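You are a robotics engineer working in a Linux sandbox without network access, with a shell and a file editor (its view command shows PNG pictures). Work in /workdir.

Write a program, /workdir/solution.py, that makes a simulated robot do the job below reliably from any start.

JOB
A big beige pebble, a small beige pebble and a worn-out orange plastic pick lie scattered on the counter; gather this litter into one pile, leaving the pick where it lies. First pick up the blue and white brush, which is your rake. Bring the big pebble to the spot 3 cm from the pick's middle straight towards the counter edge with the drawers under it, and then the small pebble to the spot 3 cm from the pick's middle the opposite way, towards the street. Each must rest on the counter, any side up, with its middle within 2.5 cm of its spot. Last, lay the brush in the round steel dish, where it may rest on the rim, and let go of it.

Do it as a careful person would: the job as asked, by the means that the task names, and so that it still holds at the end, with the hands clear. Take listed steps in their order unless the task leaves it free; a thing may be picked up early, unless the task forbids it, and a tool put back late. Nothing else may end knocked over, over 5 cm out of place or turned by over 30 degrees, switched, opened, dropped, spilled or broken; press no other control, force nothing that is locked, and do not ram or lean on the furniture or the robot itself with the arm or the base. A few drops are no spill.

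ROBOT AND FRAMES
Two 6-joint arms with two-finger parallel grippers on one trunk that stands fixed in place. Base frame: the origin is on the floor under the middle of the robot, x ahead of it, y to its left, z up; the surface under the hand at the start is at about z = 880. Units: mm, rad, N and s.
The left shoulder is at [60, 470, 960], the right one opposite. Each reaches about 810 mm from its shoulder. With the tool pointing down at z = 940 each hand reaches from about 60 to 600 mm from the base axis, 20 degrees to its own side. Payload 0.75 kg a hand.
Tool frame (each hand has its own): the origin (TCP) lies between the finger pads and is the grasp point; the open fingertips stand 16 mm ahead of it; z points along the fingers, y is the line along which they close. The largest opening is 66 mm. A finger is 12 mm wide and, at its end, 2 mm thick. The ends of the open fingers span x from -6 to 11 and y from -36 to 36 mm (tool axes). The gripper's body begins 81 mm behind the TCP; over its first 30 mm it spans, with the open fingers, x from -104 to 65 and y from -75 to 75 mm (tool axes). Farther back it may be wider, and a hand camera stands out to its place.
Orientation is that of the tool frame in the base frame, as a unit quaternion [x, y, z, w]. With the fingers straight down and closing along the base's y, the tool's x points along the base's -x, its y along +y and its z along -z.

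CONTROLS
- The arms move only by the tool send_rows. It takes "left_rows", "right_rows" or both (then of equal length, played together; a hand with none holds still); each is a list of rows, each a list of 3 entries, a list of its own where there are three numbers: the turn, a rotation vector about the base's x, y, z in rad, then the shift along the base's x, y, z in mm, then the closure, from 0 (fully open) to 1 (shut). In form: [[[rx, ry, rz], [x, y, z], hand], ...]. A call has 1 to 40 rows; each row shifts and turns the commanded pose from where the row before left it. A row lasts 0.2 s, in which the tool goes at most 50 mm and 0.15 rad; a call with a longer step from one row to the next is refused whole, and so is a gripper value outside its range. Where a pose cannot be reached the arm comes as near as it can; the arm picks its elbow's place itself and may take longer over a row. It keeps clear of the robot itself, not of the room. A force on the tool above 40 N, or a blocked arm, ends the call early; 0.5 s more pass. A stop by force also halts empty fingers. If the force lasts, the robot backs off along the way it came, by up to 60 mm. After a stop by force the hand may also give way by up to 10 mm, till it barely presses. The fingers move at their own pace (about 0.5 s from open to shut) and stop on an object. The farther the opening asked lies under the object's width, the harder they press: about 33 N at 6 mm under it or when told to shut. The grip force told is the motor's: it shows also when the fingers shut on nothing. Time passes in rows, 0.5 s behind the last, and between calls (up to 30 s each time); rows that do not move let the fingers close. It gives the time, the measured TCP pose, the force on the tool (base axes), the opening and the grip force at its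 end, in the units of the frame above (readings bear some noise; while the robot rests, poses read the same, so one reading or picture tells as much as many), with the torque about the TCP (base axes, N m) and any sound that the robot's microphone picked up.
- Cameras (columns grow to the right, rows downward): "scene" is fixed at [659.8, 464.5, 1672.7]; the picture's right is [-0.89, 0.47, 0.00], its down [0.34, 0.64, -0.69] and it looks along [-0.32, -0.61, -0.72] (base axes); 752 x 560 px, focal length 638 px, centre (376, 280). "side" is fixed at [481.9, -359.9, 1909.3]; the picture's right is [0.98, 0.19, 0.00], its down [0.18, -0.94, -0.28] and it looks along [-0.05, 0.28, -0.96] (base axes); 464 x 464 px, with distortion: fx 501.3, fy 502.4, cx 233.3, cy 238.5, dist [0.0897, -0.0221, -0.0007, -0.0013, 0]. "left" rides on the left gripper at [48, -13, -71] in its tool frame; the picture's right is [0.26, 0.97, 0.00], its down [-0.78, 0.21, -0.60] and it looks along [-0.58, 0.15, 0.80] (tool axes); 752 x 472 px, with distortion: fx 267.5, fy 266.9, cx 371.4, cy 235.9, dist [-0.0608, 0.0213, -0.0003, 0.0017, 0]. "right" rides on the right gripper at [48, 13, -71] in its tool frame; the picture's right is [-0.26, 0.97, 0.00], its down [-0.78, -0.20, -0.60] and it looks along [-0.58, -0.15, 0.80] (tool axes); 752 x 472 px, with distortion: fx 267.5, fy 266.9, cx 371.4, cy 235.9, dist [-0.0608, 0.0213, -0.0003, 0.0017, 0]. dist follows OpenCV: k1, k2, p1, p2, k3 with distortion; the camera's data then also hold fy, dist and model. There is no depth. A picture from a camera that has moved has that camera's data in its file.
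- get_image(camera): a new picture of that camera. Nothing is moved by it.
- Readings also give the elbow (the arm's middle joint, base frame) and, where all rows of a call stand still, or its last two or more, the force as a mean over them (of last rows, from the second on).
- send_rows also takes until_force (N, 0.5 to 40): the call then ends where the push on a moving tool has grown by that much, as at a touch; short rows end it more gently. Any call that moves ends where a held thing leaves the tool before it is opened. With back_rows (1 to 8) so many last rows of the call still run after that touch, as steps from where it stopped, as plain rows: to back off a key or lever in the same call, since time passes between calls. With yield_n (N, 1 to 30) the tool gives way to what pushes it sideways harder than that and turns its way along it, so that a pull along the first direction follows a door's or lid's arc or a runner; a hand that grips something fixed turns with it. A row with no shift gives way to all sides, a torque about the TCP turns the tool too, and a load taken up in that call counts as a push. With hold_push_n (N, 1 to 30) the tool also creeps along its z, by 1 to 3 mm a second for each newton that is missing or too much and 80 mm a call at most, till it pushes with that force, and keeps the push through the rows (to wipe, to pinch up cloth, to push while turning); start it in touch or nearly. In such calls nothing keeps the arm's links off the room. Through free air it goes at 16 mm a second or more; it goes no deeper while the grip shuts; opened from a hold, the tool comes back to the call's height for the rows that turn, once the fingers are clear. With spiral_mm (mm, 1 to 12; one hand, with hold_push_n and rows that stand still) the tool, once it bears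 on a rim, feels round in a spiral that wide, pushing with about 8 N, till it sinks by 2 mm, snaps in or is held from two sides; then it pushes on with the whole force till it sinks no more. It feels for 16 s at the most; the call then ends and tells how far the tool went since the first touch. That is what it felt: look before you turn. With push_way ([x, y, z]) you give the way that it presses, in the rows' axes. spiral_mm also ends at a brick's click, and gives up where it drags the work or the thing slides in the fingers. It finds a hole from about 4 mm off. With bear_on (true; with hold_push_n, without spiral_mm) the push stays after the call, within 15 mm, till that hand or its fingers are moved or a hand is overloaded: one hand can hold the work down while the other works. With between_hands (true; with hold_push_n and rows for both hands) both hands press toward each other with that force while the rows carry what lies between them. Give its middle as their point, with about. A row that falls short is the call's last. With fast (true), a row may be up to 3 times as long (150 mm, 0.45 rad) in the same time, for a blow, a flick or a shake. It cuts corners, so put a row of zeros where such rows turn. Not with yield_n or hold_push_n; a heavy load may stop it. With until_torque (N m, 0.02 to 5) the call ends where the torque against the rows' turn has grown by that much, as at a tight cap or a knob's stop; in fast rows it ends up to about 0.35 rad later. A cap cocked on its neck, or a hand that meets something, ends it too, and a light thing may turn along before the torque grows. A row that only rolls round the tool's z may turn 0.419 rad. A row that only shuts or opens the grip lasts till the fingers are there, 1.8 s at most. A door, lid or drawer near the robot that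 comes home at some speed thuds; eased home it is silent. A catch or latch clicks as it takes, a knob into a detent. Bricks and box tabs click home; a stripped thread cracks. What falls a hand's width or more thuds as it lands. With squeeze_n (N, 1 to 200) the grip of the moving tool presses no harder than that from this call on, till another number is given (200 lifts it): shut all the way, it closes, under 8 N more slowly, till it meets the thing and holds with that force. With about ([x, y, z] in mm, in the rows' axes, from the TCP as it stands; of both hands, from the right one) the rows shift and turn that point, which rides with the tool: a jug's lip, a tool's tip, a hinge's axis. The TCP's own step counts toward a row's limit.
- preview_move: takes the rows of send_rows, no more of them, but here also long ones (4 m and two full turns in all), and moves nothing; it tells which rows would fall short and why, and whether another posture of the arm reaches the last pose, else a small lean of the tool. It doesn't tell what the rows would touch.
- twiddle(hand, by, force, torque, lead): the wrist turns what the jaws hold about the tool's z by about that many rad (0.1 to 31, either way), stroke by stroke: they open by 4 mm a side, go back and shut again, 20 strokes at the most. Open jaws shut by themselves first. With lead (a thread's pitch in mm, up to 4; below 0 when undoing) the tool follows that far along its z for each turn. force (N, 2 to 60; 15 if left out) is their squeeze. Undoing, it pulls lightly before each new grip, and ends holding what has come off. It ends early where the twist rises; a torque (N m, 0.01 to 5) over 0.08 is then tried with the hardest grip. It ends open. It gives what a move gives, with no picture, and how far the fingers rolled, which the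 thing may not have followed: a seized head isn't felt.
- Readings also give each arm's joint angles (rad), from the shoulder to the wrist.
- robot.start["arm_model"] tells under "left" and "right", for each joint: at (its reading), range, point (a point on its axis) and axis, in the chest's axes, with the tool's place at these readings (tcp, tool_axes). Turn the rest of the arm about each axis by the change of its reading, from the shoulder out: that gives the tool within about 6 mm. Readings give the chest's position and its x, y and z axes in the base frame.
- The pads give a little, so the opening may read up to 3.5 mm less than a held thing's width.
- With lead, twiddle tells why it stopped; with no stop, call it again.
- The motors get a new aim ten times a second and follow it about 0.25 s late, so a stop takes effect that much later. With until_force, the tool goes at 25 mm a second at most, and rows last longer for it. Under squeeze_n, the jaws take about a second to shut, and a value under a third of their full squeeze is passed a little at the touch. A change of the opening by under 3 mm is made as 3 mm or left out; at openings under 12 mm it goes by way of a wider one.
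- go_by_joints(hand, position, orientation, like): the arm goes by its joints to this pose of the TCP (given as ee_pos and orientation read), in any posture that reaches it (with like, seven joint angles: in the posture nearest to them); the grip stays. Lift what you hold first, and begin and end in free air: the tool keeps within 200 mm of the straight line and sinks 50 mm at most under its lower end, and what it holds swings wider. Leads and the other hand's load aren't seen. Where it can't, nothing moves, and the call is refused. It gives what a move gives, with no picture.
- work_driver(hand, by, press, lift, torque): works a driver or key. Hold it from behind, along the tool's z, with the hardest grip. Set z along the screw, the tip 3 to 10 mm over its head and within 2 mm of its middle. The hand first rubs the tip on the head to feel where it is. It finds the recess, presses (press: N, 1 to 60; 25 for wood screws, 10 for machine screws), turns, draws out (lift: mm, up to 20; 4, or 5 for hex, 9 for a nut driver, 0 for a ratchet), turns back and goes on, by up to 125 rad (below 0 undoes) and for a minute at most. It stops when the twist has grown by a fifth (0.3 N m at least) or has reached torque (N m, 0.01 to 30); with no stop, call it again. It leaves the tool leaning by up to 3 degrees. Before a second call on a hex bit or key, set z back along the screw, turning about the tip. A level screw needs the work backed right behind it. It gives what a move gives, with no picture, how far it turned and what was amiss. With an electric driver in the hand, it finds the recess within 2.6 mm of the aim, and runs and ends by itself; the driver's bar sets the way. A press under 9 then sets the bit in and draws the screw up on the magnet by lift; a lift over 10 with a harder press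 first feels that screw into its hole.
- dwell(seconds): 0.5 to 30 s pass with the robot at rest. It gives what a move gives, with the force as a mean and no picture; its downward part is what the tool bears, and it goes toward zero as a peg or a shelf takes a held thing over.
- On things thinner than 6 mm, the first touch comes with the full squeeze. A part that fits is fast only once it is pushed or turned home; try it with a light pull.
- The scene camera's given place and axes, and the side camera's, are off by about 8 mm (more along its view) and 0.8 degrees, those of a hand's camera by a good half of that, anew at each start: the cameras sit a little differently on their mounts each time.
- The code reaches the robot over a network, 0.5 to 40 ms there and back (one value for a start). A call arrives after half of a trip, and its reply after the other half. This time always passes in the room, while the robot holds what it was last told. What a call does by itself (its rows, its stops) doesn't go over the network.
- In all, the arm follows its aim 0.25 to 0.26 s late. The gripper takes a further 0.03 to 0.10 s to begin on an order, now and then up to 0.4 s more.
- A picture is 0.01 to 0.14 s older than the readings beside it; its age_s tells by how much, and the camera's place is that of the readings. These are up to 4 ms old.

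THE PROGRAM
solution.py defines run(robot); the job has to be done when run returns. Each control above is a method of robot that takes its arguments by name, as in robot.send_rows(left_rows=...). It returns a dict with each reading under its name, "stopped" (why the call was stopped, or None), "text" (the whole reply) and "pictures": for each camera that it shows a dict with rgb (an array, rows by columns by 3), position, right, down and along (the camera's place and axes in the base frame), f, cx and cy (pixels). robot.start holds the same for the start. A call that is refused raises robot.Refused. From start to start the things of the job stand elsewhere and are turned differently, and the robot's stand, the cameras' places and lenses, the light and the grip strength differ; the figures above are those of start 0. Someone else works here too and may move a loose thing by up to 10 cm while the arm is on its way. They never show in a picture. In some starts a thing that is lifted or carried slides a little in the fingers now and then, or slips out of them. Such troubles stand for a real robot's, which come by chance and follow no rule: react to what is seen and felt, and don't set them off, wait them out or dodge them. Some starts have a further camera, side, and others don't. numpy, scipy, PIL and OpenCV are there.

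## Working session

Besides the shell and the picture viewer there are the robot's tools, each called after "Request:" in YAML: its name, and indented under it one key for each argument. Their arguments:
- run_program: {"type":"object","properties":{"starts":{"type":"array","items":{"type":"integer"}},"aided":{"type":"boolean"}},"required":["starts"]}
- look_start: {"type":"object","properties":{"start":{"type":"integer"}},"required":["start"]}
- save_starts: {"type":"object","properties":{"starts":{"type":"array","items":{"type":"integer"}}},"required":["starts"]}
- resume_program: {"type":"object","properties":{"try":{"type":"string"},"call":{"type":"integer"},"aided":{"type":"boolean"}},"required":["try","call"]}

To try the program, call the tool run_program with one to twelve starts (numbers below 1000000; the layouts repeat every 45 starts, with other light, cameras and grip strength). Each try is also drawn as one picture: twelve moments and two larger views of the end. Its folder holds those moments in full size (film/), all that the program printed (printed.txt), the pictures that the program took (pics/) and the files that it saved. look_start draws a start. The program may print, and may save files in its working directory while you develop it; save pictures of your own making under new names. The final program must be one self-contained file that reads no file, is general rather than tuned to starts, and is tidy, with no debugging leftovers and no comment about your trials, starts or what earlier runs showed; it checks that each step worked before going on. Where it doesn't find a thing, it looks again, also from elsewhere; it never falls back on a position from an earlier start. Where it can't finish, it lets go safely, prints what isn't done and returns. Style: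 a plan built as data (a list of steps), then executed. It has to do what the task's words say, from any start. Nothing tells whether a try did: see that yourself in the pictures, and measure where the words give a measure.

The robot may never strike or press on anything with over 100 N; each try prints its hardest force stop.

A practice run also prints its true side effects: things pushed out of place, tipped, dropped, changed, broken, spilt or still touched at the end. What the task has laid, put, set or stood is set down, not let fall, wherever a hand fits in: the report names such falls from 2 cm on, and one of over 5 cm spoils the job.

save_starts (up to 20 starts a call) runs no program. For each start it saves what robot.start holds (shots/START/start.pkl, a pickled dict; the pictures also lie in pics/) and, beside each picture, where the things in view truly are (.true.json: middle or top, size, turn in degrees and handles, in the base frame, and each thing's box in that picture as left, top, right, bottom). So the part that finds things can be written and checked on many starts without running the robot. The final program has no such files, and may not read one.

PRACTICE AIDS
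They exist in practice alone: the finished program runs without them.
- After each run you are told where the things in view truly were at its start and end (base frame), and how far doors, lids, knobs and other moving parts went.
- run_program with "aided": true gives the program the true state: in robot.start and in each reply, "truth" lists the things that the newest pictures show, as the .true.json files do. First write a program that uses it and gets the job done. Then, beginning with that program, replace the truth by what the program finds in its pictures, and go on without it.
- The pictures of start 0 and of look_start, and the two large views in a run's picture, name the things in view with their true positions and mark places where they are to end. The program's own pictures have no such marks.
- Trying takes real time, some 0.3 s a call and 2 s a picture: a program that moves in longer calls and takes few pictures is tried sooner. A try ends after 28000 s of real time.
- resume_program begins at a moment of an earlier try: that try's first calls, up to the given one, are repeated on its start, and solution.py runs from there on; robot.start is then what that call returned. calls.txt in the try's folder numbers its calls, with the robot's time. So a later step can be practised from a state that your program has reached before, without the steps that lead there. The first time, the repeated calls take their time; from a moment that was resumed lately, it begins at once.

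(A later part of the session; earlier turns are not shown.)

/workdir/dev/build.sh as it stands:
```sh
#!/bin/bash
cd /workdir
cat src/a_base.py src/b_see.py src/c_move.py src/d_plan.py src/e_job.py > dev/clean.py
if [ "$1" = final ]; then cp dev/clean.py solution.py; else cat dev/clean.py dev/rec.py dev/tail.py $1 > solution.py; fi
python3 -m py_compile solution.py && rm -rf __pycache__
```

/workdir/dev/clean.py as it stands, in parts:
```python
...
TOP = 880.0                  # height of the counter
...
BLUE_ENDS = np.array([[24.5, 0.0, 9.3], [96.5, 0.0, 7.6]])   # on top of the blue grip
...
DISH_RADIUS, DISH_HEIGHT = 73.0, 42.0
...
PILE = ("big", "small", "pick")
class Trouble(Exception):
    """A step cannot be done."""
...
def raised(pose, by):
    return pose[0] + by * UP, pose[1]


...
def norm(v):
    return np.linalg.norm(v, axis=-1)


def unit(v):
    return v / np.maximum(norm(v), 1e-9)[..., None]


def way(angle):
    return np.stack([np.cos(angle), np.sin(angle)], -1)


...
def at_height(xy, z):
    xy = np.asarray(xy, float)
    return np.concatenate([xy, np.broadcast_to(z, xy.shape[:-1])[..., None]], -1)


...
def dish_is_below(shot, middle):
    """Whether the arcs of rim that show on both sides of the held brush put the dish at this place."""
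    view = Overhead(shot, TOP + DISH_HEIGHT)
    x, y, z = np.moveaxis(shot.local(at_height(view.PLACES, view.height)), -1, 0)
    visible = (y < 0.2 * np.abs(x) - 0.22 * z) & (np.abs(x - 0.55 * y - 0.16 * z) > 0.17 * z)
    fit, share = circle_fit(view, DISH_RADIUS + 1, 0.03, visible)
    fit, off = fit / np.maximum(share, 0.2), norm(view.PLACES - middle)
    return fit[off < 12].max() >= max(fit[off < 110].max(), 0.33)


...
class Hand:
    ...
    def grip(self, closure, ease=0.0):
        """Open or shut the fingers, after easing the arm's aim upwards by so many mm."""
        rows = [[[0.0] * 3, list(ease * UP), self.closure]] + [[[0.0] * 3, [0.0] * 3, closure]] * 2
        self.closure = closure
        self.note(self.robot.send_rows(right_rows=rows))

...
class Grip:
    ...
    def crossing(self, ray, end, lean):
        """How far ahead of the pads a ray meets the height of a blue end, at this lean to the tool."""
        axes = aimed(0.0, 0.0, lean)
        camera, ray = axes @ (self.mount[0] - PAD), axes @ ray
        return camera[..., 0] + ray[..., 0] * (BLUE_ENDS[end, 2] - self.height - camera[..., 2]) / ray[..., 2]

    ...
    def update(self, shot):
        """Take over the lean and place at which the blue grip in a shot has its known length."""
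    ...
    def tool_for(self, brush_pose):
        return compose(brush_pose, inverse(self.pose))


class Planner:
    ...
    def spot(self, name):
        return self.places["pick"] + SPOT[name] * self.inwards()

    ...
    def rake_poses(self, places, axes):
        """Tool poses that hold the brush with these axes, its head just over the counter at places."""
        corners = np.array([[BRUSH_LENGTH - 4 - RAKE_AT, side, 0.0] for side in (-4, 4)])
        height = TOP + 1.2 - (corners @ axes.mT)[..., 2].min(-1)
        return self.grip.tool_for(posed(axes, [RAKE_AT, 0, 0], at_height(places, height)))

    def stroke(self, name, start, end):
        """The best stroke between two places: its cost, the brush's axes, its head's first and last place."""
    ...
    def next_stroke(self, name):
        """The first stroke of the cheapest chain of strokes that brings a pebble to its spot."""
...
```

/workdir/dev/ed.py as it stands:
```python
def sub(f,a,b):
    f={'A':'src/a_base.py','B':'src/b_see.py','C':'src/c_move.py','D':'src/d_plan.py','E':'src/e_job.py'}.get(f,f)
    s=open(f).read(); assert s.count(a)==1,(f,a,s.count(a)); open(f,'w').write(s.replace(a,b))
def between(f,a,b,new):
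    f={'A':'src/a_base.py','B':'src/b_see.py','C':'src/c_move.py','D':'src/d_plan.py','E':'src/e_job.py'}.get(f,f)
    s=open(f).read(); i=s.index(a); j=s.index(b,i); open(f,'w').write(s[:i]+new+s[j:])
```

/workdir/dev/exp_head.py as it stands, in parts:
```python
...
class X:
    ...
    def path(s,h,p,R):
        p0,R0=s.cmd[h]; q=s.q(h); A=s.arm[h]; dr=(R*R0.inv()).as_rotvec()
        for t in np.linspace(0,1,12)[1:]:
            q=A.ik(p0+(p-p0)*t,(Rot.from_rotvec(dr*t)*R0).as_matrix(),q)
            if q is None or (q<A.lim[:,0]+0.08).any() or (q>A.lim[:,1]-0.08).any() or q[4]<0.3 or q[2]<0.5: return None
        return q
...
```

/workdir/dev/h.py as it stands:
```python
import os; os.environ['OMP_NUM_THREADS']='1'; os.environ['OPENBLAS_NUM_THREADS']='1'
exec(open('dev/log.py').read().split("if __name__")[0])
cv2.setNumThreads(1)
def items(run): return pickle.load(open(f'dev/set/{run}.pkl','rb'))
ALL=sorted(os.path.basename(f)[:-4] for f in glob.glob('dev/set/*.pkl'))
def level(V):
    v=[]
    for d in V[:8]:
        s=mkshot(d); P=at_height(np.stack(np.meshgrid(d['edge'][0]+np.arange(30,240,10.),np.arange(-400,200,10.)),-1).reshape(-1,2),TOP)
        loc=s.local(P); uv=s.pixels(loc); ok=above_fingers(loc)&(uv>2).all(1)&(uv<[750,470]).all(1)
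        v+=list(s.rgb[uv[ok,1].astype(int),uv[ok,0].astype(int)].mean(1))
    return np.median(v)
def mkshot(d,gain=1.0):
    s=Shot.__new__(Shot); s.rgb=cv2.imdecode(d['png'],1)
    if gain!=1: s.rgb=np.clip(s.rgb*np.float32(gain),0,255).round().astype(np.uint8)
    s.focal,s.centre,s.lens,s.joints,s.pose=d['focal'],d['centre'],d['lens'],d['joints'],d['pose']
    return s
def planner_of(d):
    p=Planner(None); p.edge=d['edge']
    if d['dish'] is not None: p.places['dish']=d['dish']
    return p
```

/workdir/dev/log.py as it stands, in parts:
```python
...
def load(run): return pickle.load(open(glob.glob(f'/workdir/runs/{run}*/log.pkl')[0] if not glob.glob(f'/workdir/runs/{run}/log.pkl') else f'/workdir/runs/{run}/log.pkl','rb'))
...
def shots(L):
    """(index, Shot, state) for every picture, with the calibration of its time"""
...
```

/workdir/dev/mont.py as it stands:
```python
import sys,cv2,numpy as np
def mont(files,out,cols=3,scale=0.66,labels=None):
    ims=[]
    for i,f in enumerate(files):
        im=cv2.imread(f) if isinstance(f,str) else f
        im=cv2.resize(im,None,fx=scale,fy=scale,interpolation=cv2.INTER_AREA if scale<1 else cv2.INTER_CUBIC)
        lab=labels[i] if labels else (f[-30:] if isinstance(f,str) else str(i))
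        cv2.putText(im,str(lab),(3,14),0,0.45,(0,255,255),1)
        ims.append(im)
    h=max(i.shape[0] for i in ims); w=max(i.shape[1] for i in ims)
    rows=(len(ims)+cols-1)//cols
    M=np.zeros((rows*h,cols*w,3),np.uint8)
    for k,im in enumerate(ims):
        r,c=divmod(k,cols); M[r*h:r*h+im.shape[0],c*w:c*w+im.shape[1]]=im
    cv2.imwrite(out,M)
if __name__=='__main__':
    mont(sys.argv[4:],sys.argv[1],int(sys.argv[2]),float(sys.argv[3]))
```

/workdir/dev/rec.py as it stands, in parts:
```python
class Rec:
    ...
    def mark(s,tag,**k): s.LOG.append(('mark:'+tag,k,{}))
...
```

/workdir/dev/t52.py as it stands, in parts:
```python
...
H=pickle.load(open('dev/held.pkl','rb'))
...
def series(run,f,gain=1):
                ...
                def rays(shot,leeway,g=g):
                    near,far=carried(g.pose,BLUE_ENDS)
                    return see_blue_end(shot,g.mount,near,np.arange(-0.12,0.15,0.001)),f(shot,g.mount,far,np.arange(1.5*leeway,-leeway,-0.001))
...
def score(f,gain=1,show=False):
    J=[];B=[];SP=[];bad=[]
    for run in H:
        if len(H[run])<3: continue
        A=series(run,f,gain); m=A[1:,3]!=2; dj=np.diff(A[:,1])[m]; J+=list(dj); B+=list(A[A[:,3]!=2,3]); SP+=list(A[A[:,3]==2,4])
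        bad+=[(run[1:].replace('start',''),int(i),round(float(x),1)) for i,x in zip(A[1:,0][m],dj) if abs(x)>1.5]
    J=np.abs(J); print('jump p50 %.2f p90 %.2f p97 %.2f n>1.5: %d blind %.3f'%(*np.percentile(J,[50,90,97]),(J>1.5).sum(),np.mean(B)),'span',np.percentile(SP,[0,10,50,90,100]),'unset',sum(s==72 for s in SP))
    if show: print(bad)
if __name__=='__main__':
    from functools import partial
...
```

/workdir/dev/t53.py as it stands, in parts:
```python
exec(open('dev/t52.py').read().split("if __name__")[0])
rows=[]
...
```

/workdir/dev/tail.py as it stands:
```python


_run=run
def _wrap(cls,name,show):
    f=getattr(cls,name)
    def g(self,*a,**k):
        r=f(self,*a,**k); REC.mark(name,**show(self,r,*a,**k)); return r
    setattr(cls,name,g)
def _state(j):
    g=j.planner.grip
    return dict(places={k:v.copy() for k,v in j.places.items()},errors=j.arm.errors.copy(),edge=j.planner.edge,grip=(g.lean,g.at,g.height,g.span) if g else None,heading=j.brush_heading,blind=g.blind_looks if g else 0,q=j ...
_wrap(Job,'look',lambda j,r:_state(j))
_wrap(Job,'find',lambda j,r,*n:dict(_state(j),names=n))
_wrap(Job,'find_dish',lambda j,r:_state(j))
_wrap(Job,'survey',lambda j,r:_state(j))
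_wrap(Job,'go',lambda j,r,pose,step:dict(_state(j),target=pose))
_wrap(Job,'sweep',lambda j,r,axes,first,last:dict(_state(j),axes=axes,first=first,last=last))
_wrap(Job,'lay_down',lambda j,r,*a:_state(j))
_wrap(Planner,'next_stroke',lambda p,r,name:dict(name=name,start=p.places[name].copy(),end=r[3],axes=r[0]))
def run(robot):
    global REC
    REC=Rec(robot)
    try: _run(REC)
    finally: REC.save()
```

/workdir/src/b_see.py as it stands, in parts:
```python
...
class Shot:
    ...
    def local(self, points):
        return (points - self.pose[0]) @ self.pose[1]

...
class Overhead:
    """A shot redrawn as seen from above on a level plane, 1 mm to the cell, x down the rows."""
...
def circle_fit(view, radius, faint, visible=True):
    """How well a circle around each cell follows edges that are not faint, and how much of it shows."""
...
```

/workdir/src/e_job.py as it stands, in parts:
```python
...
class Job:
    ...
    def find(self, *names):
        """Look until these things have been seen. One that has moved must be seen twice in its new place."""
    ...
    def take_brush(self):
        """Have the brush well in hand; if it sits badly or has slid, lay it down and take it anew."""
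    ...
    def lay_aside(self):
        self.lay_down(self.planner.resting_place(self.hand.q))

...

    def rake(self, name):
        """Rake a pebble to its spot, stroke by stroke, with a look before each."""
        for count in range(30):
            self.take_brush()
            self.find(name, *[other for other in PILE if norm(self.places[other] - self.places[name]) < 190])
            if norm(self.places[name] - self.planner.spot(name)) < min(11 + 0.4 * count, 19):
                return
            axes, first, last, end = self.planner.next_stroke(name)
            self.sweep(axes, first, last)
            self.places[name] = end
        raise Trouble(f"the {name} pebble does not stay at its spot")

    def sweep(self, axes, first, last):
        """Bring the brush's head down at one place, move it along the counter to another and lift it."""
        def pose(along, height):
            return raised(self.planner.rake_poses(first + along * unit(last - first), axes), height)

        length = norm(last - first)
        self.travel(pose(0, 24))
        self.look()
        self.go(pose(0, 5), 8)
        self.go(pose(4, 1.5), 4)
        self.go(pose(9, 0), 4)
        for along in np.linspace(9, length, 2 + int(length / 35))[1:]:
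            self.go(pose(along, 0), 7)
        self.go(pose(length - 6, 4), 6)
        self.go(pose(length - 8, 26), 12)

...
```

```bash
cd /workdir; python3 - <<'E'
exec(open('dev/ed.py').read())
between('D','    def update(self, shot):','    def tool_for(','''    def update(self, shot):
        """Follow the brush by its blue grip, whose near end shows plainly and whose far end may be hidden."""
        near, far = self.rays(shot, 0.075)
        if near is None:
            self.blind_looks += 1
            return
        leans = np.arctan2(*(near if far is None else far)[[2, 0]] * [1, -1]) - np.linspace(1.0, 0.05, 200)
        places = BLUE_ENDS[0, 0] - self.crossing(near, 0, leans)
        lean = tipped = np.interp(self.at, places, leans)
        if far is not None:
            lean = np.interp(self.span, self.crossing(far, 1, leans) - self.crossing(near, 0, leans), leans)
        if abs(tipped - self.lean) > 0.017 or abs(lean - tipped) < 0.026:
            self.lean, self.at = lean, np.interp(lean, leans, places)
        self.blind_looks = 0

''')
E
dev/build.sh; cat > dev/t54.py <<'E'
exec(open('dev/t52.py').read().split("if __name__")[0])
score(None,1,True); score(None,1.8,False)
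D=[]
for run in H:
    if len(H[run])<3: continue
    A=series(run,None); B=series(run,None,1.8); o=np.degrees([d['grip'][0] for d in H[run]])
    D.append((run,np.abs(A[:,1]-o).max().round(1),np.abs(B[:,1]-A[:,1]).max().round(1)))
print([(a[1:].replace('start',''),float(b),float(c)) for a,b,c in D if b>1 or c>2])
E
python3 dev/t54.py
```

```text
jump p50 0.07 p90 0.84 p97 3.63 n>1.5: 98 blind 0.004 span [70.5 71.3 72.4 75.1 76. ] unset 7
[('12_12', 76, 9.4), ('12_12', 183, 2.9), ('12_12', 188, 2.3), ('12_12', 235, 2.4), ('12_29', 162, 2.1), ('12_29', 242, 2.4), ('12_29', 246, 5.5), ('12_33', 81, 5.6), ('12_33', 86, 2.9), ('12_33', 104, 4.4), ('12_33', 136, 2.6), ('12_33', 194, 3.7), ('12_33', 224, 7.1), ('12_35', 107, 2.9), ('12_35', 189, 2.0), ('12_35', 264, 3.4), ('12_35', 309, 2.2), ('12_35', 332, 2.4), ('12_35', 344, 2.5), ('12_44', 221, 2.1), ('12_44', 226, 4.2), ('12_44', 247, 4.1), ('12_44', 252, 5.5), ('12_44', 384, 4.1), ('12_44', 439, -2.9), ('12_44', 465, 3.8), ('12_64', 216, 1.6), ('12_64', 259, 2.3), ('12_64', 263, 2.7), ('12_64', 267, 6.5), ('12_7', 130, 3.0), ('12_7', 231, 3.0), ('12_7', 334, 2.7), ('12_7', 364, 3.2), ('12_7', 475, 1.5), ('12_7', 479, 3.0), ('13_28', 117, -3.0), ('13_38', 201, -2.2), ('14_13', 206, 4.4), ('15_0', 134, -2.4), ('15_21', 103, 3.6), ('15_21', 123, 3.7), ('15_21', 154, 1.6), ('15_21', 209, 3.1), ('15_21', 232, 3.0), ('15_21', 351, 2.3), ('15_21', 355, 2.0), ('15_22', 88, 1.8), ('15_22', 115, 2.8), ('15_22', 146, 2.3), ('15_22', 173, 4.3), ('15_22', 198, 2.4), ('15_22', 203, 4.0), ('15_22', 307, 2.7), ('15_24', 126, 6.8), ('15_24', 183, 7.3), ('15_24', 188, 2.2), ('15_24', 206, 2.3), ('15_24', 210, 3.9), ('15_31', 106, 2.1), ('15_31', 230, 2.9), ('18_14', 84, -2.3), ('18_3', 122, -3.5), ('19_3', 85, -4.7), ('20_229', 103, 2.1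), ('20_229', 161, 8.6), ('20_229', 374, 2.3), ('20_229', 409, 6.0), ('20_235', 92, 4.1), ('20_235', 97, 2.4), ('20_235', 119, 4.8), ('20_235', 146, 2.4), ('20_235', 154, 2.4), ('20_235', 215, 2.7), ('20_235', 320, 2.8), ('20_236', 98, 14.2), ('20_236', 106, 3.9), ('20_236', 132, 4.8), ('20_236', 222, 3.3), ('20_236', 245, 5.8), ('20_236', 272, 3.3), ('20_236', 311, 4.9), ('20_236', 370, 3.2), ('20_238', 114, -3.5), ('20_238', 271, -2.3), ('20_244', 764, -1.5), ('20_248', 114, 3.6), ('20_248', 135, 2.3), ('20_248', 265, 4.1), ('20_248', 268, 4.3), ('20_248', 271, 6.4), ('20_248', 284, 2.8), ('20_248', 292, 3.6), ('20_248', 310, -4.1), ('20_248', 376, 2.6), ('20_248', 381, 2.0), ('20_248', 399, 2.2), ('20_248', 411, 2.4)]
jump p50 0.16 p90 1.36 p97 5.03 n>1.5: 106 blind 0.010 span [68.  70.4 71.6 74.1 76. ] unset 11
[('12_12', 9.4, 0.3), ('12_33', 0.1, 10.9), ('12_49', 1.0, 3.5), ('12_64', 6.5, 8.8), ('12_7', 0.2, 9.0), ('13_38', 0.1, 8.3), ('14_15', 10.2, 2.9), ('15_0', 0.5, 4.5), ('15_21', 0.1, 11.3), ('15_22', 0.1, 9.0), ('15_27', 0.1, 2.3), ('20_229', 0.2, 12.9), ('20_235', 0.5, 3.9), ('20_236', 1.5, 12.6), ('20_244', 8.7, 0.8), ('20_248', 3.6, 7.1)]
```

```bash
cd /workdir; cat > dev/t55.py <<'E'
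exec(open('dev/t52.py').read().split("if __name__")[0])
def none(*a): return None
for run in H:
    if len(H[run])<3: continue
    A=series(run,None); B=series(run,none); e=B[:,1]-A[:,1]
    if np.ptp(A[:,1])>3: print(run,'far-based range %.1f'%np.ptp(A[:,1]),'near-only err min %.1f max %.1f'%(e.min(),e.max()),'at range',A[:,2].min().round(1),A[:,2].max().round(1))
for run,a,b in(('012_start12',60,110),('020_start236',85,135),('020_start248',260,320)):
    A=series(run,None); B=series(run,none); k=(A[:,0]>a)&(A[:,0]<b); print(run); print(np.c_[A[k],B[k,1],np.degrees([d['grip'][0] for d in H[run]])[k]])
E
python3 dev/t55.py; python3 dev/log.py 012_start12 66 100 1 | cut -c1-150
```

```text
012_start12 far-based range 25.1 near-only err min -4.1 max 0.0 at range 42.3 45.2
012_start29 far-based range 10.2 near-only err min -0.1 max 2.4 at range 42.0 43.4
012_start33 far-based range 17.0 near-only err min -1.4 max 3.2 at range 36.1 41.3
012_start35 far-based range 44.1 near-only err min -1.2 max 19.9 at range 43.9 48.5
012_start42 far-based range 11.8 near-only err min -3.8 max 0.0 at range 42.0 44.0
012_start44 far-based range 45.4 near-only err min -4.3 max 14.8 at range 38.6 43.5
012_start64 far-based range 13.9 near-only err min -2.7 max 0.0 at range 42.6 44.0
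012_start7 far-based range 41.0 near-only err min -1.5 max 12.0 at range 38.5 43.2
013_start28 far-based range 3.2 near-only err min -3.1 max 0.0 at range 39.3 40.0
013_start36 far-based range 9.8 near-only err min -2.1 max 0.4 at range 40.7 42.1
014_start13 far-based range 53.0 near-only err min -2.7 max 34.3 at range 40.6 46.7
015_start21 far-based range 16.4 near-only err min -0.7 max 1.3 at range 40.1 42.9
015_start22 far-based range 17.6 near-only err min -0.2 max 4.3 at range 35.1 41.0
015_start24 far-based range 23.2 near-only err min -4.3 max 0.4 at range 41.2 43.0
015_start31 far-based range 5.6 near-only err min -1.6 max 0.0 at range 40.8 41.5
018_start3 far-based range 14.3 near-only err min -2.5 max 0.4 at range 36.9 39.6
019_start3 far-based range 5.2 near-only err min -2.6 max 0.3 at range 37.3 44.2
020_start229 far-based range 11.2 near-only err min -6.1 max 0.0 at range 38.2 43.5
020_start235 far-based range 18.8 near-only err min -0.4 max 5.1 at range 35.8 42.9
020_start236 far-based range 22.8 near-only err min -9.2 max 6.0 at range 37.2 52.9
020_start237 far-based range 8.7 near-only err min -1.5 max 0.0 at range 42.9 43.5
020_start238 far-based range 6.0 near-only err min -4.0 max 0.0 at range 39.7 40.9
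020_start244 far-based range 6.1 near-only err min -0.4 max 0.8 at range 38.7 38.7
020_start248 far-based range 46.9 near-only err min -5.1 max 6.3 at range 42.5 49.9
012_start12
[[72.  10.4 45.2  2.  71.  10.4 10.4]
 [76.  19.8 45.2  0.  71.  19.8 10.4]]
020_start236
[[ 94.   28.8  40.9   2.   72.4  28.8  28.8]
 [ 98.   43.   46.3   0.   72.4  35.4  43.1]
 [101.   43.   46.3   0.   72.4  36.2  44.5]
 [106.   46.9  49.3   0.   72.4  37.8  46.8]
 [128.   46.7  49.4   0.   72.4  37.8  46.8]
 [132.   51.6  52.9   0.   72.4  42.7  51.6]]
020_start248
[[265.   37.5  44.7   0.   71.2  33.9  37.5]
 [268.   41.8  45.1   0.   71.2  38.4  41.8]
 [271.   48.2  46.5   0.   71.2  44.8  48.2]
 [275.   48.3  46.7   0.   71.2  44.8  48.3]
 [278.   48.5  47.    0.   71.2  44.8  48.4]
 [281.   48.5  47.6   0.   71.2  44.3  48.6]
 [284.   51.3  49.9   0.   71.2  46.5  51.3]
 [287.   51.   49.2   0.   71.2  46.5  51. ]
 [292.   54.6  49.2   0.   71.2  52.   51. ]
 [310.   50.5  49.6   0.   71.2  45.5  50.6]
 [314.   50.6  49.8   0.   71.2  45.5  50.6]]
 77 105s look z956 w13.7 grip 10.4 45.2 br 313,-167,924 y-155 t21 foot2 
 87 113s laid br 309,-167,888 y-156 t11 foot-1 
 91 116s look z966 w45.8  br 309,-167,888 y-156 t11 foot-1 
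 92 116s find big 256,40 small 450,168 pick 421,21 brush 342,-150 dish 582,-183 
 95 117s look z958 w45.8  br 309,-167,888 y-156 t11 foot-1 
```

```bash
cd /workdir; python3 - <<'E'
exec(open('dev/ed.py').read())
between('D','    def update(self, shot):','    def tool_for(','''    def update(self, shot):
        """Follow the brush by its blue grip. The far end is easy to mistake, so the near one must agree."""
        near, far = self.rays(shot, 0.075)
        self.blind_looks += 1
        if near is None:
            return
        x, _, z = near if far is None else far
        leans = np.arctan2(z, -x) - np.linspace(1.5, 0.05, 300)
        behind = self.crossing(near, 0, leans)
        tipped = np.interp(self.at, BLUE_ENDS[0, 0] - behind, leans)
        lean = tipped if far is None else np.interp(self.span, self.crossing(far, 1, leans) - behind, leans)
        if abs(tipped - self.lean) > 0.017 or abs(lean - tipped) < 0.026:
            self.lean, self.at = lean, BLUE_ENDS[0, 0] - self.crossing(near, 0, lean)
        self.blind_looks = 0

''')
between('E','    def rake(self, name):','        length = norm(last - first)','''    def rake(self, name):
        """Rake a pebble to its spot, with a look before each stroke. After misses, dip lower or grip anew."""
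        starts = []
        for count in range(30):
            self.take_brush()
            self.find(name, *[other for other in PILE if norm(self.places[other] - self.places[name]) < 190])
            if norm(self.places[name] - self.planner.spot(name)) < min(11 + 0.4 * count, 19):
                return
            misses = sum(norm(self.places[name] - start) < 6 for start in starts[-8:])
            starts.append(self.places[name])
            if misses % 4 == 3:
                self.lay_aside()
            else:
                axes, first, last, end = self.planner.next_stroke(name)
                self.sweep(axes, first, last, dip=3 * (misses % 4))
                self.places[name] = end
        raise Trouble(f"the {name} pebble does not stay at its spot")

    def sweep(self, axes, first, last, dip):
        """Bring the brush's head down at one place, move it along the counter to another and lift it."""
        def pose(along, height):
            return raised(self.planner.rake_poses(first + along * unit(last - first), axes), height - dip)

''')
E
sed -i 's/lambda j,r,axes,first,last:/lambda j,r,axes,first,last,dip:/' dev/tail.py
dev/build.sh; python3 dev/t54.py | cut -c1-400; python3 dev/t41.py 020 | tail -50; cat dev/t41.py dev/exp8.py
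```

```text
jump p50 0.07 p90 0.84 p97 3.64 n>1.5: 98 blind 0.004 span [70.5 71.3 72.4 75.1 76. ] unset 7
[('12_12', 76, 9.4), ('12_12', 183, 2.9), ('12_12', 188, 2.3), ('12_12', 235, 2.4), ('12_29', 162, 2.1), ('12_29', 242, 2.4), ('12_29', 246, 5.5), ('12_33', 81, 5.6), ('12_33', 86, 2.9), ('12_33', 104, 4.4), ('12_33', 136, 2.6), ('12_33', 194, 3.7), ('12_33', 224, 7.1), ('12_35', 107, 2.9), ('12_35', 189, 2.0), ('12_35', 264, 3.4), ('12_35', 309, 2.1), ('12_35', 332, 2.4), ('12_35', 344, 2.5), ('1
jump p50 0.16 p90 1.33 p97 5.03 n>1.5: 105 blind 0.009 span [68.  70.4 71.6 74.1 76. ] unset 11
[('12_12', 9.4, 0.3), ('12_33', 0.1, 10.9), ('12_49', 1.0, 3.5), ('12_64', 6.5, 12.3), ('12_7', 0.2, 9.0), ('13_38', 0.1, 8.3), ('14_15', 10.2, 2.9), ('15_0', 0.5, 4.5), ('15_21', 0.1, 11.3), ('15_22', 0.1, 9.0), ('15_27', 0.1, 2.3), ('20_229', 0.2, 12.9), ('20_235', 0.2, 3.9), ('20_236', 1.5, 12.6), ('20_244', 8.8, 0.8), ('20_248', 3.6, 7.1)]
020_start229 391 z1045 True  near 0.55 far 0.39 at [-12.  -3.] share 0.42
020_start229 396 z1009 False  near 0.41 far 0.62 at [61. 83.] share 0.22
020_start231 358 z1060 True  near 0.55 far 0.39 at [-25. -58.] share 0.30
020_start231 363 z1024 False  near 0.31 far 0.47 at [-28. -45.] share 0.16
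020_start235 326 z1054 True  near 0.72 far 0.46 at [-17. -11.] share 0.34
020_start235 331 z1015 True  near 0.63 far 0.60 at [-18.  -3.] share 0.17
020_start236 379 z1039 True  near 0.54 far 0.42 at [94. 43.] share 0.37
020_start236 384 z1008 True  near 0.58 far 0.38 at [-18.  -7.] share 0.21
020_start237 249 z1059 True  near 0.64 far 0.38 at [-12.  -3.] share 0.30
020_start237 254 z1016 False  near 0.58 far 0.60 at [60. 92.] share 0.14
020_start238 337 z1056 True  near 0.59 far 0.42 at [9. 8.] share 0.24
020_start238 342 z1018 False  near 0.26 far 0.36 at [-33. -59.] share 0.09
020_start241 259 z1036 True  near 0.50 far 0.33 at [-33. -80.] share 0.48
020_start241 264 z996 True  near 0.41 far 0.33 at [-24. -98.] share 0.23
020_start244 834 z1052 True  near 0.57 far 0.40 at [58. 50.] share 0.36
020_start244 839 z1011 True  near 0.40 far 0.39 at [55. 95.] share 0.11
020_start248 413 z1054 True  near 0.59 far 0.34 at [-17. -16.] share 0.35
020_start248 418 z1015 True  near 0.62 far 0.43 at [-13.  -4.] share 0.21
exec(open('/workdir/dev/log.py').read().split("if __name__")[0])
import os
ims=[]
def score(shot,middle):
    view = Overhead(shot, TOP + DISH_HEIGHT)
    x, y, z = np.moveaxis(shot.local(at_height(view.PLACES, view.height)), -1, 0)
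    visible = (y < 0.2 * np.abs(x) - 0.22 * z) & (np.abs(x - 0.55 * y - 0.16 * z) > 0.17 * z)
    fit, share = circle_fit(view, DISH_RADIUS + 1, 0.03, visible)
    fit, off = fit / np.maximum(share, 0.2), norm(view.PLACES - middle); f=np.where((off>=12)&(off<110),fit,0)
    return 'near %.2f far %.2f at %s share %.2f'%(fit[off<12].max(),f.max(),view.PLACES.reshape(-1,2)[f.argmax()]-middle,share[off<12].mean())
for d in sorted(sum((glob.glob(f'/workdir/runs/{a}*') for a in sys.argv[1:]),[])):
    run=os.path.basename(d); L=load(run); S=shots(L)
    for i,(n,k,r) in enumerate(L):
        if n=='mark:below':
            s=[x for x in S if x[0]<i][-1][1]
            print(run,i,'z%.0f'%s.pose[0][2],k['r'],'fake' if k['fake'] else '',score(s,k['dish']))
            if not k['fake']:
                im=s.rgb.copy()
                for u,v in s.pixels(s.local(at_height(k['dish']+73*way(np.arange(0,6.28,.12)),TOP+42))): cv2.circle(im,(int(u),int(v)),1,(255,0,0),-1)
                ims.append(im[40:330,100:652])
ims=(ims+ims[:1]*4)[:4]
cv2.imwrite('/workdir/view/a.png',np.vstack([np.hstack(ims[k:k+2]) for k in (0,2)])[...,::-1])


_below=dish_is_below
def dish_is_below(shot,middle):
    r=_below(shot,middle); REC.mark('below',r=r,dish=middle,fake=False); return r
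```

```bash
cd /workdir; cat > dev/t56.py <<'E'
exec(open('dev/h.py').read())
D=[]
for d in sorted(glob.glob('/workdir/runs/01[89]*')+glob.glob('/workdir/runs/020*')):
    run=os.path.basename(d); L=load(run); S=shots(L)
    for i,(n,k,r) in enumerate(L):
        if n=='mark:below' and not k['fake']: D.append((run,[x for x in S if x[0]<i][-1][1],k['dish']))
F=[]
for run,shot,middle in D:
    view = Overhead(shot, TOP + DISH_HEIGHT)
    x, y, z = np.moveaxis(shot.local(at_height(view.PLACES, view.height)), -1, 0)
    visible = (y < 0.2 * np.abs(x) - 0.22 * z) & (np.abs(x - 0.55 * y - 0.16 * z) > 0.17 * z)
    fit, share = circle_fit(view, DISH_RADIUS + 1, 0.03, visible)
    i,j=(middle-view.PLACES[0,0]).astype(int); W=np.s_[max(i-200,0):i+200,max(j-200,0):j+200]
    F.append((run,shot.pose[0][2],fit[W],share[W],view.PLACES[W]-middle))
pickle.dump(F,open('dev/below.pkl','wb'))
E
python3 dev/t56.py; cat > dev/t57.py <<'E'
exec(open('dev/h.py').read())
F=pickle.load(open('dev/below.pkl','rb')); print(len(F))
def test(fit,share,P,m,floor,least,marg,R):
    f,off=fit/np.maximum(share,floor),norm(P-m); near=f[off<12].max()
    return near>=max(f[off<R].max()-marg,least)
for floor,least,marg,R in [(0.2,.33,0,110),(0.2,.25,0.1,110),(0.15,.33,0.1,110),(0.15,.33,0.2,110),(0.12,.4,0.2,110),(0.12,.4,0.1,70),(0.15,.38,0,40),(0.12,.42,0,40),(0.1,.45,0,35),(0.1,.5,0,35)]:
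    o=[]
    for low in (0,1):
        G=[f for f in F if (f[1]<1030)==low]
        ok=np.mean([test(*f[2:],0,floor,least,marg,R) for f in G]); fa=[np.mean([test(*f[2:],r*way(a),floor,least,marg,R) for f in G for a in np.arange(0,6.28,.8)]) for r in (25,50,90)]
        o.append('%s n%d pass %.2f missed %s'%('low' if low else 'high',len(G),ok,np.round(np.array(fa)*100)))
    print(floor,least,marg,R,' | '.join(o))
E
python3 dev/t57.py
```

```text
22
0.2 0.33 0 110 high n11 pass 1.00 missed [0. 0. 0.] | low n11 pass 0.55 missed [0. 0. 0.]
0.2 0.25 0.1 110 high n11 pass 1.00 missed [0. 0. 0.] | low n11 pass 0.73 missed [11.  6.  2.]
0.15 0.33 0.1 110 high n11 pass 1.00 missed [0. 0. 0.] | low n11 pass 0.91 missed [5. 2. 1.]
0.15 0.33 0.2 110 high n11 pass 1.00 missed [5. 0. 0.] | low n11 pass 0.91 missed [18.  5.  2.]
0.12 0.4 0.2 110 high n11 pass 1.00 missed [1. 0. 0.] | low n11 pass 0.82 missed [10.  3.  1.]
0.12 0.4 0.1 70 high n11 pass 1.00 missed [0. 0. 0.] | low n11 pass 0.91 missed [3. 1. 1.]
0.15 0.38 0 40 high n11 pass 1.00 missed [0. 0. 0.] | low n11 pass 0.82 missed [1. 1. 0.]
0.12 0.42 0 40 high n11 pass 0.91 missed [0. 0. 0.] | low n11 pass 0.64 missed [0. 1. 0.]
0.1 0.45 0 35 high n11 pass 0.91 missed [0. 0. 0.] | low n11 pass 0.55 missed [1. 1. 0.]
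0.1 0.5 0 35 high n11 pass 0.82 missed [0. 0. 0.] | low n11 pass 0.55 missed [1. 0. 0.]
```

```bash
cd /workdir; python3 - <<'E'
exec(open('dev/ed.py').read())
sub('B','''np.maximum(share, 0.2), norm''','''np.maximum(share, 0.14), norm''')
sub('B','''max(fit[off < 110].max(), 0.33)''','''max(fit[off < 70].max() - 0.1, 0.35)''')
E
cat > dev/exp9.py <<'E'


_below=dish_is_below
def dish_is_below(shot,middle):
    r=_below(shot,middle); REC.mark('below',r=r,dish=middle,fake=False); return r
E
dev/build.sh dev/exp9.py; awk 'length>110' dev/clean.py
```

```text
(no output)
```

Request:
run_program:
  starts: [240,244,40,416]
  aided: true

```text
start 240: the program ran to its end; ended at 468 s after 252 calls; force stops 0; side effects: none; picture: runs/022_start240/film.png
truly, at the start (base frame, mm): board brush middle [310.0, -161.0, 888.0], turned 87.0 degrees; pebble middle [458.0, 17.0, 885.0], turned 155.0 degrees; repair counter middle [686.0, 226.0, 441.0], turned -90.0 degrees; pebble middle [372.0, 100.0, 884.0], turned -96.0 degrees; steel parts dish middle [640.0, -145.0, 901.0], turned -90.0 degrees; orange opening pick middle [378.0, -95.0, 880.0], turned -90.0 degrees; tool drawer middle [467.0, 37.0, 761.0], slid to 0.0 (shut 0.0, open 340.0); heater temperature dial middle [596.0, -410.0, 917.0], turned to 0.0 degrees (shut -135.0, open 135.0); lid middle [655.0, -28.0, 1090.0], turned 180.0 degrees; heater switch middle [600.0, -458.0, 918.0], turned to -9.0 degrees (shut -9.0, open 9.0); cleaning alcohol bottle middle [655.0, -28.0, 986.0], turned -180.0 degrees; yellowed printed case middle [624.0, 204.0, 885.0], turned -91.0 degrees; screen cleaner trigger middle [605.0, -539.0, 1060.0], turned to -0.0 degrees (shut 0.0, open 20.0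); screen heater middle [675.0, -385.0, 926.0], turned -90.0 degrees; ticket drawer middle [466.0, -415.0, 752.0], slid to 0.0 (shut 0.0, open 340.0); white usb cable middle [673.0, 100.0, 885.0]
truly, at the end (base frame, mm): board brush middle [609.0, -145.0, 922.0], turned 8.0 degrees; pebble middle [347.0, -95.0, 885.0], turned 111.0 degrees; repair counter middle [686.0, 226.0, 441.0], turned -90.0 degrees; pebble middle [416.0, -98.0, 884.0], turned 170.0 degrees; steel parts dish middle [640.0, -145.0, 901.0], turned -90.0 degrees; orange opening pick middle [378.0, -95.0, 880.0], turned -90.0 degrees; heater temperature dial middle [596.0, -410.0, 917.0], turned to 0.0 degrees (shut -135.0, open 135.0); heater switch middle [600.0, -458.0, 918.0], turned to -9.0 degrees (shut -9.0, open 9.0); lid middle [655.0, -28.0, 1090.0], turned 180.0 degrees; screen cleaner trigger middle [605.0, -539.0, 1060.0], turned to -0.0 degrees (shut 0.0, open 20.0); screen heater middle [675.0, -385.0, 926.0], turned -90.0 degrees; ticket drawer middle [466.0, -415.0, 752.0], slid to 0.0 (shut 0.0, open 340.0); cleaning alcohol bottle middle [655.0, -28.0, 986.0], turned -180.0 degrees
truly, parts that move: tool drawer slides from 0 (shut) to 340 (open) mm: 0 at the start, 0 to 0 on the way, 0 at the end; heater temperature dial turns from -135 (shut) to 135 (open) degrees: 0 at the start, 0 to 0 on the way, 0 at the end; heater switch turns from -9 (shut) to 9 (open) degrees: -9 at the start, -9 to -9 on the way, -9 at the end; screen cleaner trigger turns from 0 (shut) to 20 (open) degrees: -0 at the start, -0 to -0 on the way, -0 at the end; ticket drawer slides from 0 (shut) to 340 (open) mm: 0 at the start, 0 to 0 on the way, 0 at the end; battery drawer slides from 0 (shut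) to 340 (open) mm: 0 at the start, 0 to 0 on the way, 0 at the end; hutch socket switch turns from -8 (shut) to 8 (open) degrees: -8 at the start, -8 to -8 on the way, -8 at the end
Trying again: not all things were seen on the counter.
Both pebbles lie by the pick and the brush lies in the dish.

start 244: the program ran to its end; ended at 274 s after 161 calls; force stops 0; side effects: none; picture: runs/022_start244/film.png
truly, at the start (base frame, mm): board brush middle [317.0, -284.0, 888.0], turned -78.0 degrees; pebble middle [282.0, 29.0, 885.0], turned 114.0 degrees; repair counter middle [636.0, 226.0, 441.0], turned -90.0 degrees; pebble middle [511.0, 13.0, 884.0], turned -94.0 degrees; steel parts dish middle [661.0, -169.0, 901.0], turned -180.0 degrees; orange opening pick middle [328.0, -42.0, 880.0], turned -90.0 degrees; heater temperature dial middle [546.0, -410.0, 917.0], turned to 0.0 degrees (shut -135.0, open 135.0); tool drawer middle [417.0, 37.0, 761.0], slid to 0.0 (shut 0.0, open 340.0); lid middle [605.0, -28.0, 1090.0], turned 180.0 degrees; cleaning alcohol bottle middle [605.0, -28.0, 986.0], turned -180.0 degrees; screen heater middle [625.0, -385.0, 926.0], turned -90.0 degrees; yellowed printed case middle [574.0, 204.0, 885.0], turned -91.0 degrees; screen cleaner trigger middle [555.0, -539.0, 1060.0], turned to -0.0 degrees (shut 0.0, open 20.0); white usb cable middle [623.0, 100.0, 885.0]; lid middle [700.0, -22.0, 1070.0], turned 180.0 degrees; contact cleaner can middle [700.0, -22.0, 977.0], turned 180.0 degrees
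truly, at the end (base frame, mm): board brush middle [618.0, -170.0, 924.0], turned 0.0 degrees; pebble middle [296.0, -41.0, 885.0], turned 110.0 degrees; repair counter middle [636.0, 226.0, 441.0], turned -90.0 degrees; pebble middle [370.0, -46.0, 884.0], turned -70.0 degrees; steel parts dish middle [661.0, -169.0, 901.0], turned -180.0 degrees; orange opening pick middle [328.0, -42.0, 880.0], turned -90.0 degrees; heater temperature dial middle [546.0, -410.0, 917.0], turned to 0.0 degrees (shut -135.0, open 135.0); lid middle [605.0, -28.0, 1090.0], turned 180.0 degrees; cleaning alcohol bottle middle [605.0, -28.0, 986.0], turned -180.0 degrees; screen heater middle [625.0, -385.0, 926.0], turned -90.0 degrees; screen cleaner trigger middle [555.0, -539.0, 1060.0], turned to -0.0 degrees (shut 0.0, open 20.0); tool drawer middle [417.0, 37.0, 761.0], slid to 0.0 (shut 0.0, open 340.0); lid middle [700.0, -22.0, 1070.0], turned 180.0 degrees; contact cleaner can middle [700.0, -22.0, 977.0], turned 180.0 degrees; hutch socket switch middle [760.0, -207.0, 985.0], turned to -8.0 degrees (shut -8.0, open 8.0); screen cleaner middle [555.0, -570.0, 992.0], turned -90.0 degrees
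truly, parts that move: heater temperature dial turns from -135 (shut) to 135 (open) degrees: 0 at the start, 0 to 0 on the way, 0 at the end; tool drawer slides from 0 (shut) to 340 (open) mm: 0 at the start, 0 to 0 on the way, 0 at the end; screen cleaner trigger turns from 0 (shut) to 20 (open) degrees: -0 at the start, -0 to -0 on the way, -0 at the end; hutch socket switch turns from -8 (shut) to 8 (open) degrees: -8 at the start, -8 to -8 on the way, -8 at the end; heater switch turns from -9 (shut) to 9 (open) degrees: -9 at the start, -9 to -9 on the way, -9 at the end; ticket drawer slides from 0 (shut) to 340 (open) mm: 0 at the start, 0 to 0 on the way, 0 at the end; battery drawer slides from 0 (shut) to 340 (open) mm: 0 at the start, 0 to 0 on the way, 0 at the end
Trying again: the brush is no longer under the hand.
Trying again: the place for the brush has changed.
Both pebbles lie by the pick and the brush lies in the dish.

start 40: the program ran to its end; ended at 300 s after 167 calls; force stops 0; side effects: none; picture: runs/022_start40/film.png
truly, at the start (base frame, mm): board brush middle [427.0, -253.0, 888.0], turned -64.0 degrees; pebble middle [346.0, 43.0, 885.0], turned -28.0 degrees; repair counter middle [636.0, 176.0, 441.0], turned -90.0 degrees; pebble middle [290.0, 89.0, 884.0], turned 176.0 degrees; steel parts dish middle [578.0, -227.0, 901.0], turned -78.0 degrees; heater temperature dial middle [546.0, -460.0, 917.0], turned to 0.0 degrees (shut -135.0, open 135.0); orange opening pick middle [429.0, -32.0, 880.0], turned -90.0 degrees; lid middle [605.0, -78.0, 1090.0], turned 180.0 degrees; screen heater middle [625.0, -435.0, 926.0], turned -90.0 degrees; cleaning alcohol bottle middle [605.0, -78.0, 986.0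], turned -180.0 degrees; heater switch middle [550.0, -508.0, 918.0], turned to -9.0 degrees (shut -9.0, open 9.0); screen cleaner trigger middle [555.0, -589.0, 1060.0], turned to -0.0 degrees (shut 0.0, open 20.0); ticket drawer middle [416.0, -465.0, 752.0], slid to 0.0 (shut 0.0, open 340.0); yellowed printed case middle [574.0, 154.0, 885.0], turned -91.0 degrees; hutch socket switch middle [760.0, -257.0, 985.0], turned to -8.0 degrees (shut -8.0, open 8.0); lid middle [700.0, -72.0, 1070.0], turned 180.0 degrees
truly, at the end (base frame, mm): board brush middle [553.0, -211.0, 922.0], turned -31.0 degrees; pebble middle [395.0, -34.0, 885.0], turned -67.0 degrees; repair counter middle [636.0, 176.0, 441.0], turned -90.0 degrees; pebble middle [464.0, -34.0, 884.0], turned -149.0 degrees; steel parts dish middle [578.0, -227.0, 901.0], turned -78.0 degrees; heater temperature dial middle [546.0, -460.0, 917.0], turned to 0.0 degrees (shut -135.0, open 135.0); lid middle [605.0, -78.0, 1090.0], turned 180.0 degrees; screen heater middle [625.0, -435.0, 926.0], turned -90.0 degrees; heater switch middle [550.0, -508.0, 918.0], turned to -9.0 degrees (shut -9.0, open 9.0); cleaning alcohol bottle middle [605.0, -78.0, 986.0], turned -180.0 degrees; orange opening pick middle [429.0, -32.0, 880.0], turned -90.0 degrees; screen cleaner trigger middle [555.0, -589.0, 1060.0], turned to -0.0 degrees (shut 0.0, open 20.0); ticket drawer middle [416.0, -465.0, 752.0], slid to 0.0 (shut 0.0, open 340.0); hutch socket switch middle [760.0, -257.0, 985.0], turned to -8.0 degrees (shut -8.0, open 8.0); lid middle [700.0, -72.0, 1070.0], turned 180.0 degrees; contact cleaner can middle [700.0, -72.0, 977.0], turned 180.0 degrees
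truly, parts that move: heater temperature dial turns from -135 (shut) to 135 (open) degrees: 0 at the start, 0 to 0 on the way, 0 at the end; heater switch turns from -9 (shut) to 9 (open) degrees: -9 at the start, -9 to -9 on the way, -9 at the end; screen cleaner trigger turns from 0 (shut) to 20 (open) degrees: -0 at the start, -0 to -0 on the way, -0 at the end; ticket drawer slides from 0 (shut) to 340 (open) mm: 0 at the start, 0 to 0 on the way, 0 at the end; hutch socket switch turns from -8 (shut) to 8 (open) degrees: -8 at the start, -8 to -8 on the way, -8 at the end; tool drawer slides from 0 (shut) to 340 (open) mm: 0 at the start, 0 to 0 on the way, 0 at the end; battery drawer slides from 0 (shut) to 340 (open) mm: 0 at the start, 0 to 0 on the way, 0 at the end
Both pebbles lie by the pick and the brush lies in the dish.

start 416: the program ran to its end; ended at 303 s after 178 calls; force stops 0; side effects: none; picture: runs/022_start416/film.png
truly, at the start (base frame, mm): board brush middle [265.0, -349.0, 888.0], turned -115.0 degrees; pebble middle [356.0, 154.0, 885.0], turned 159.0 degrees; repair counter middle [636.0, 176.0, 441.0], turned -90.0 degrees; pebble middle [471.0, 90.0, 884.0], turned -3.0 degrees; steel parts dish middle [640.0, -214.0, 901.0], turned 93.0 degrees; orange opening pick middle [391.0, -21.0, 880.0], turned -90.0 degrees; yellowed printed case middle [574.0, 154.0, 885.0], turned -91.0 degrees; lid middle [605.0, -78.0, 1090.0], turned 180.0 degrees; cleaning alcohol bottle middle [605.0, -78.0, 986.0], turned -180.0 degrees; tool drawer middle [417.0, -13.0, 761.0], slid to 0.0 (shut 0.0, open 340.0); white usb cable middle [623.0, 50.0, 885.0]; silver foil battery middle [625.0, 249.0, 885.0],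 turned -109.0 degrees; usb cable plug middle [681.0, 64.0, 884.0], turned -128.0 degrees; heater temperature dial middle [546.0, -460.0, 917.0], turned to 0.0 degrees (shut -135.0, open 135.0); lid middle [700.0, -72.0, 1070.0], turned 180.0 degrees; contact cleaner can middle [700.0, -72.0, 977.0], turned 180.0 degrees
truly, at the end (base frame, mm): board brush middle [603.0, -212.0, 923.0], turned -4.0 degrees; pebble middle [362.0, -19.0, 885.0], turned -117.0 degrees; repair counter middle [636.0, 176.0, 441.0], turned -90.0 degrees; pebble middle [426.0, -19.0, 884.0], turned -12.0 degrees; steel parts dish middle [640.0, -214.0, 901.0], turned 93.0 degrees; orange opening pick middle [391.0, -21.0, 880.0], turned -90.0 degrees; lid middle [605.0, -78.0, 1090.0], turned 180.0 degrees; cleaning alcohol bottle middle [605.0, -78.0, 986.0], turned -180.0 degrees; tool drawer middle [417.0, -13.0, 761.0], slid to 0.0 (shut 0.0, open 340.0); heater temperature dial middle [546.0, -460.0, 917.0], turned to 0.0 degrees (shut -135.0, open 135.0); lid middle [700.0, -72.0, 1070.0], turned 180.0 degrees; contact cleaner can middle [700.0, -72.0, 977.0], turned 180.0 degrees; white usb cable middle [623.0, 50.0, 885.0]; screen heater middle [625.0, -435.0, 926.0], turned -90.0 degrees; ticket drawer middle [416.0, -465.0, 752.0], slid to 0.0 (shut 0.0, open 340.0); heater switch middle [550.0, -508.0, 918.0], turned to -9.0 degrees (shut -9.0, open 9.0)
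truly, parts that move: tool drawer slides from 0 (shut) to 340 (open) mm: 0 at the start, 0 to 0 on the way, 0 at the end; heater temperature dial turns from -135 (shut) to 135 (open) degrees: 0 at the start, 0 to 0 on the way, 0 at the end; ticket drawer slides from 0 (shut) to 340 (open) mm: 0 at the start, 0 to 0 on the way, 0 at the end; heater switch turns from -9 (shut) to 9 (open) degrees: -9 at the start, -9 to -9 on the way, -9 at the end; screen cleaner trigger turns from 0 (shut) to 20 (open) degrees: -0 at the start, -0 to -0 on the way, -0 at the end; hutch socket switch turns from -8 (shut) to 8 (open) degrees: -8 at the start, -8 to -8 on the way, -8 at the end; battery drawer slides from 0 (shut) to 340 (open) mm: 0 at the start, 0 to 0 on the way, 0 at the end
Both pebbles lie by the pick and the brush lies in the dish.
```

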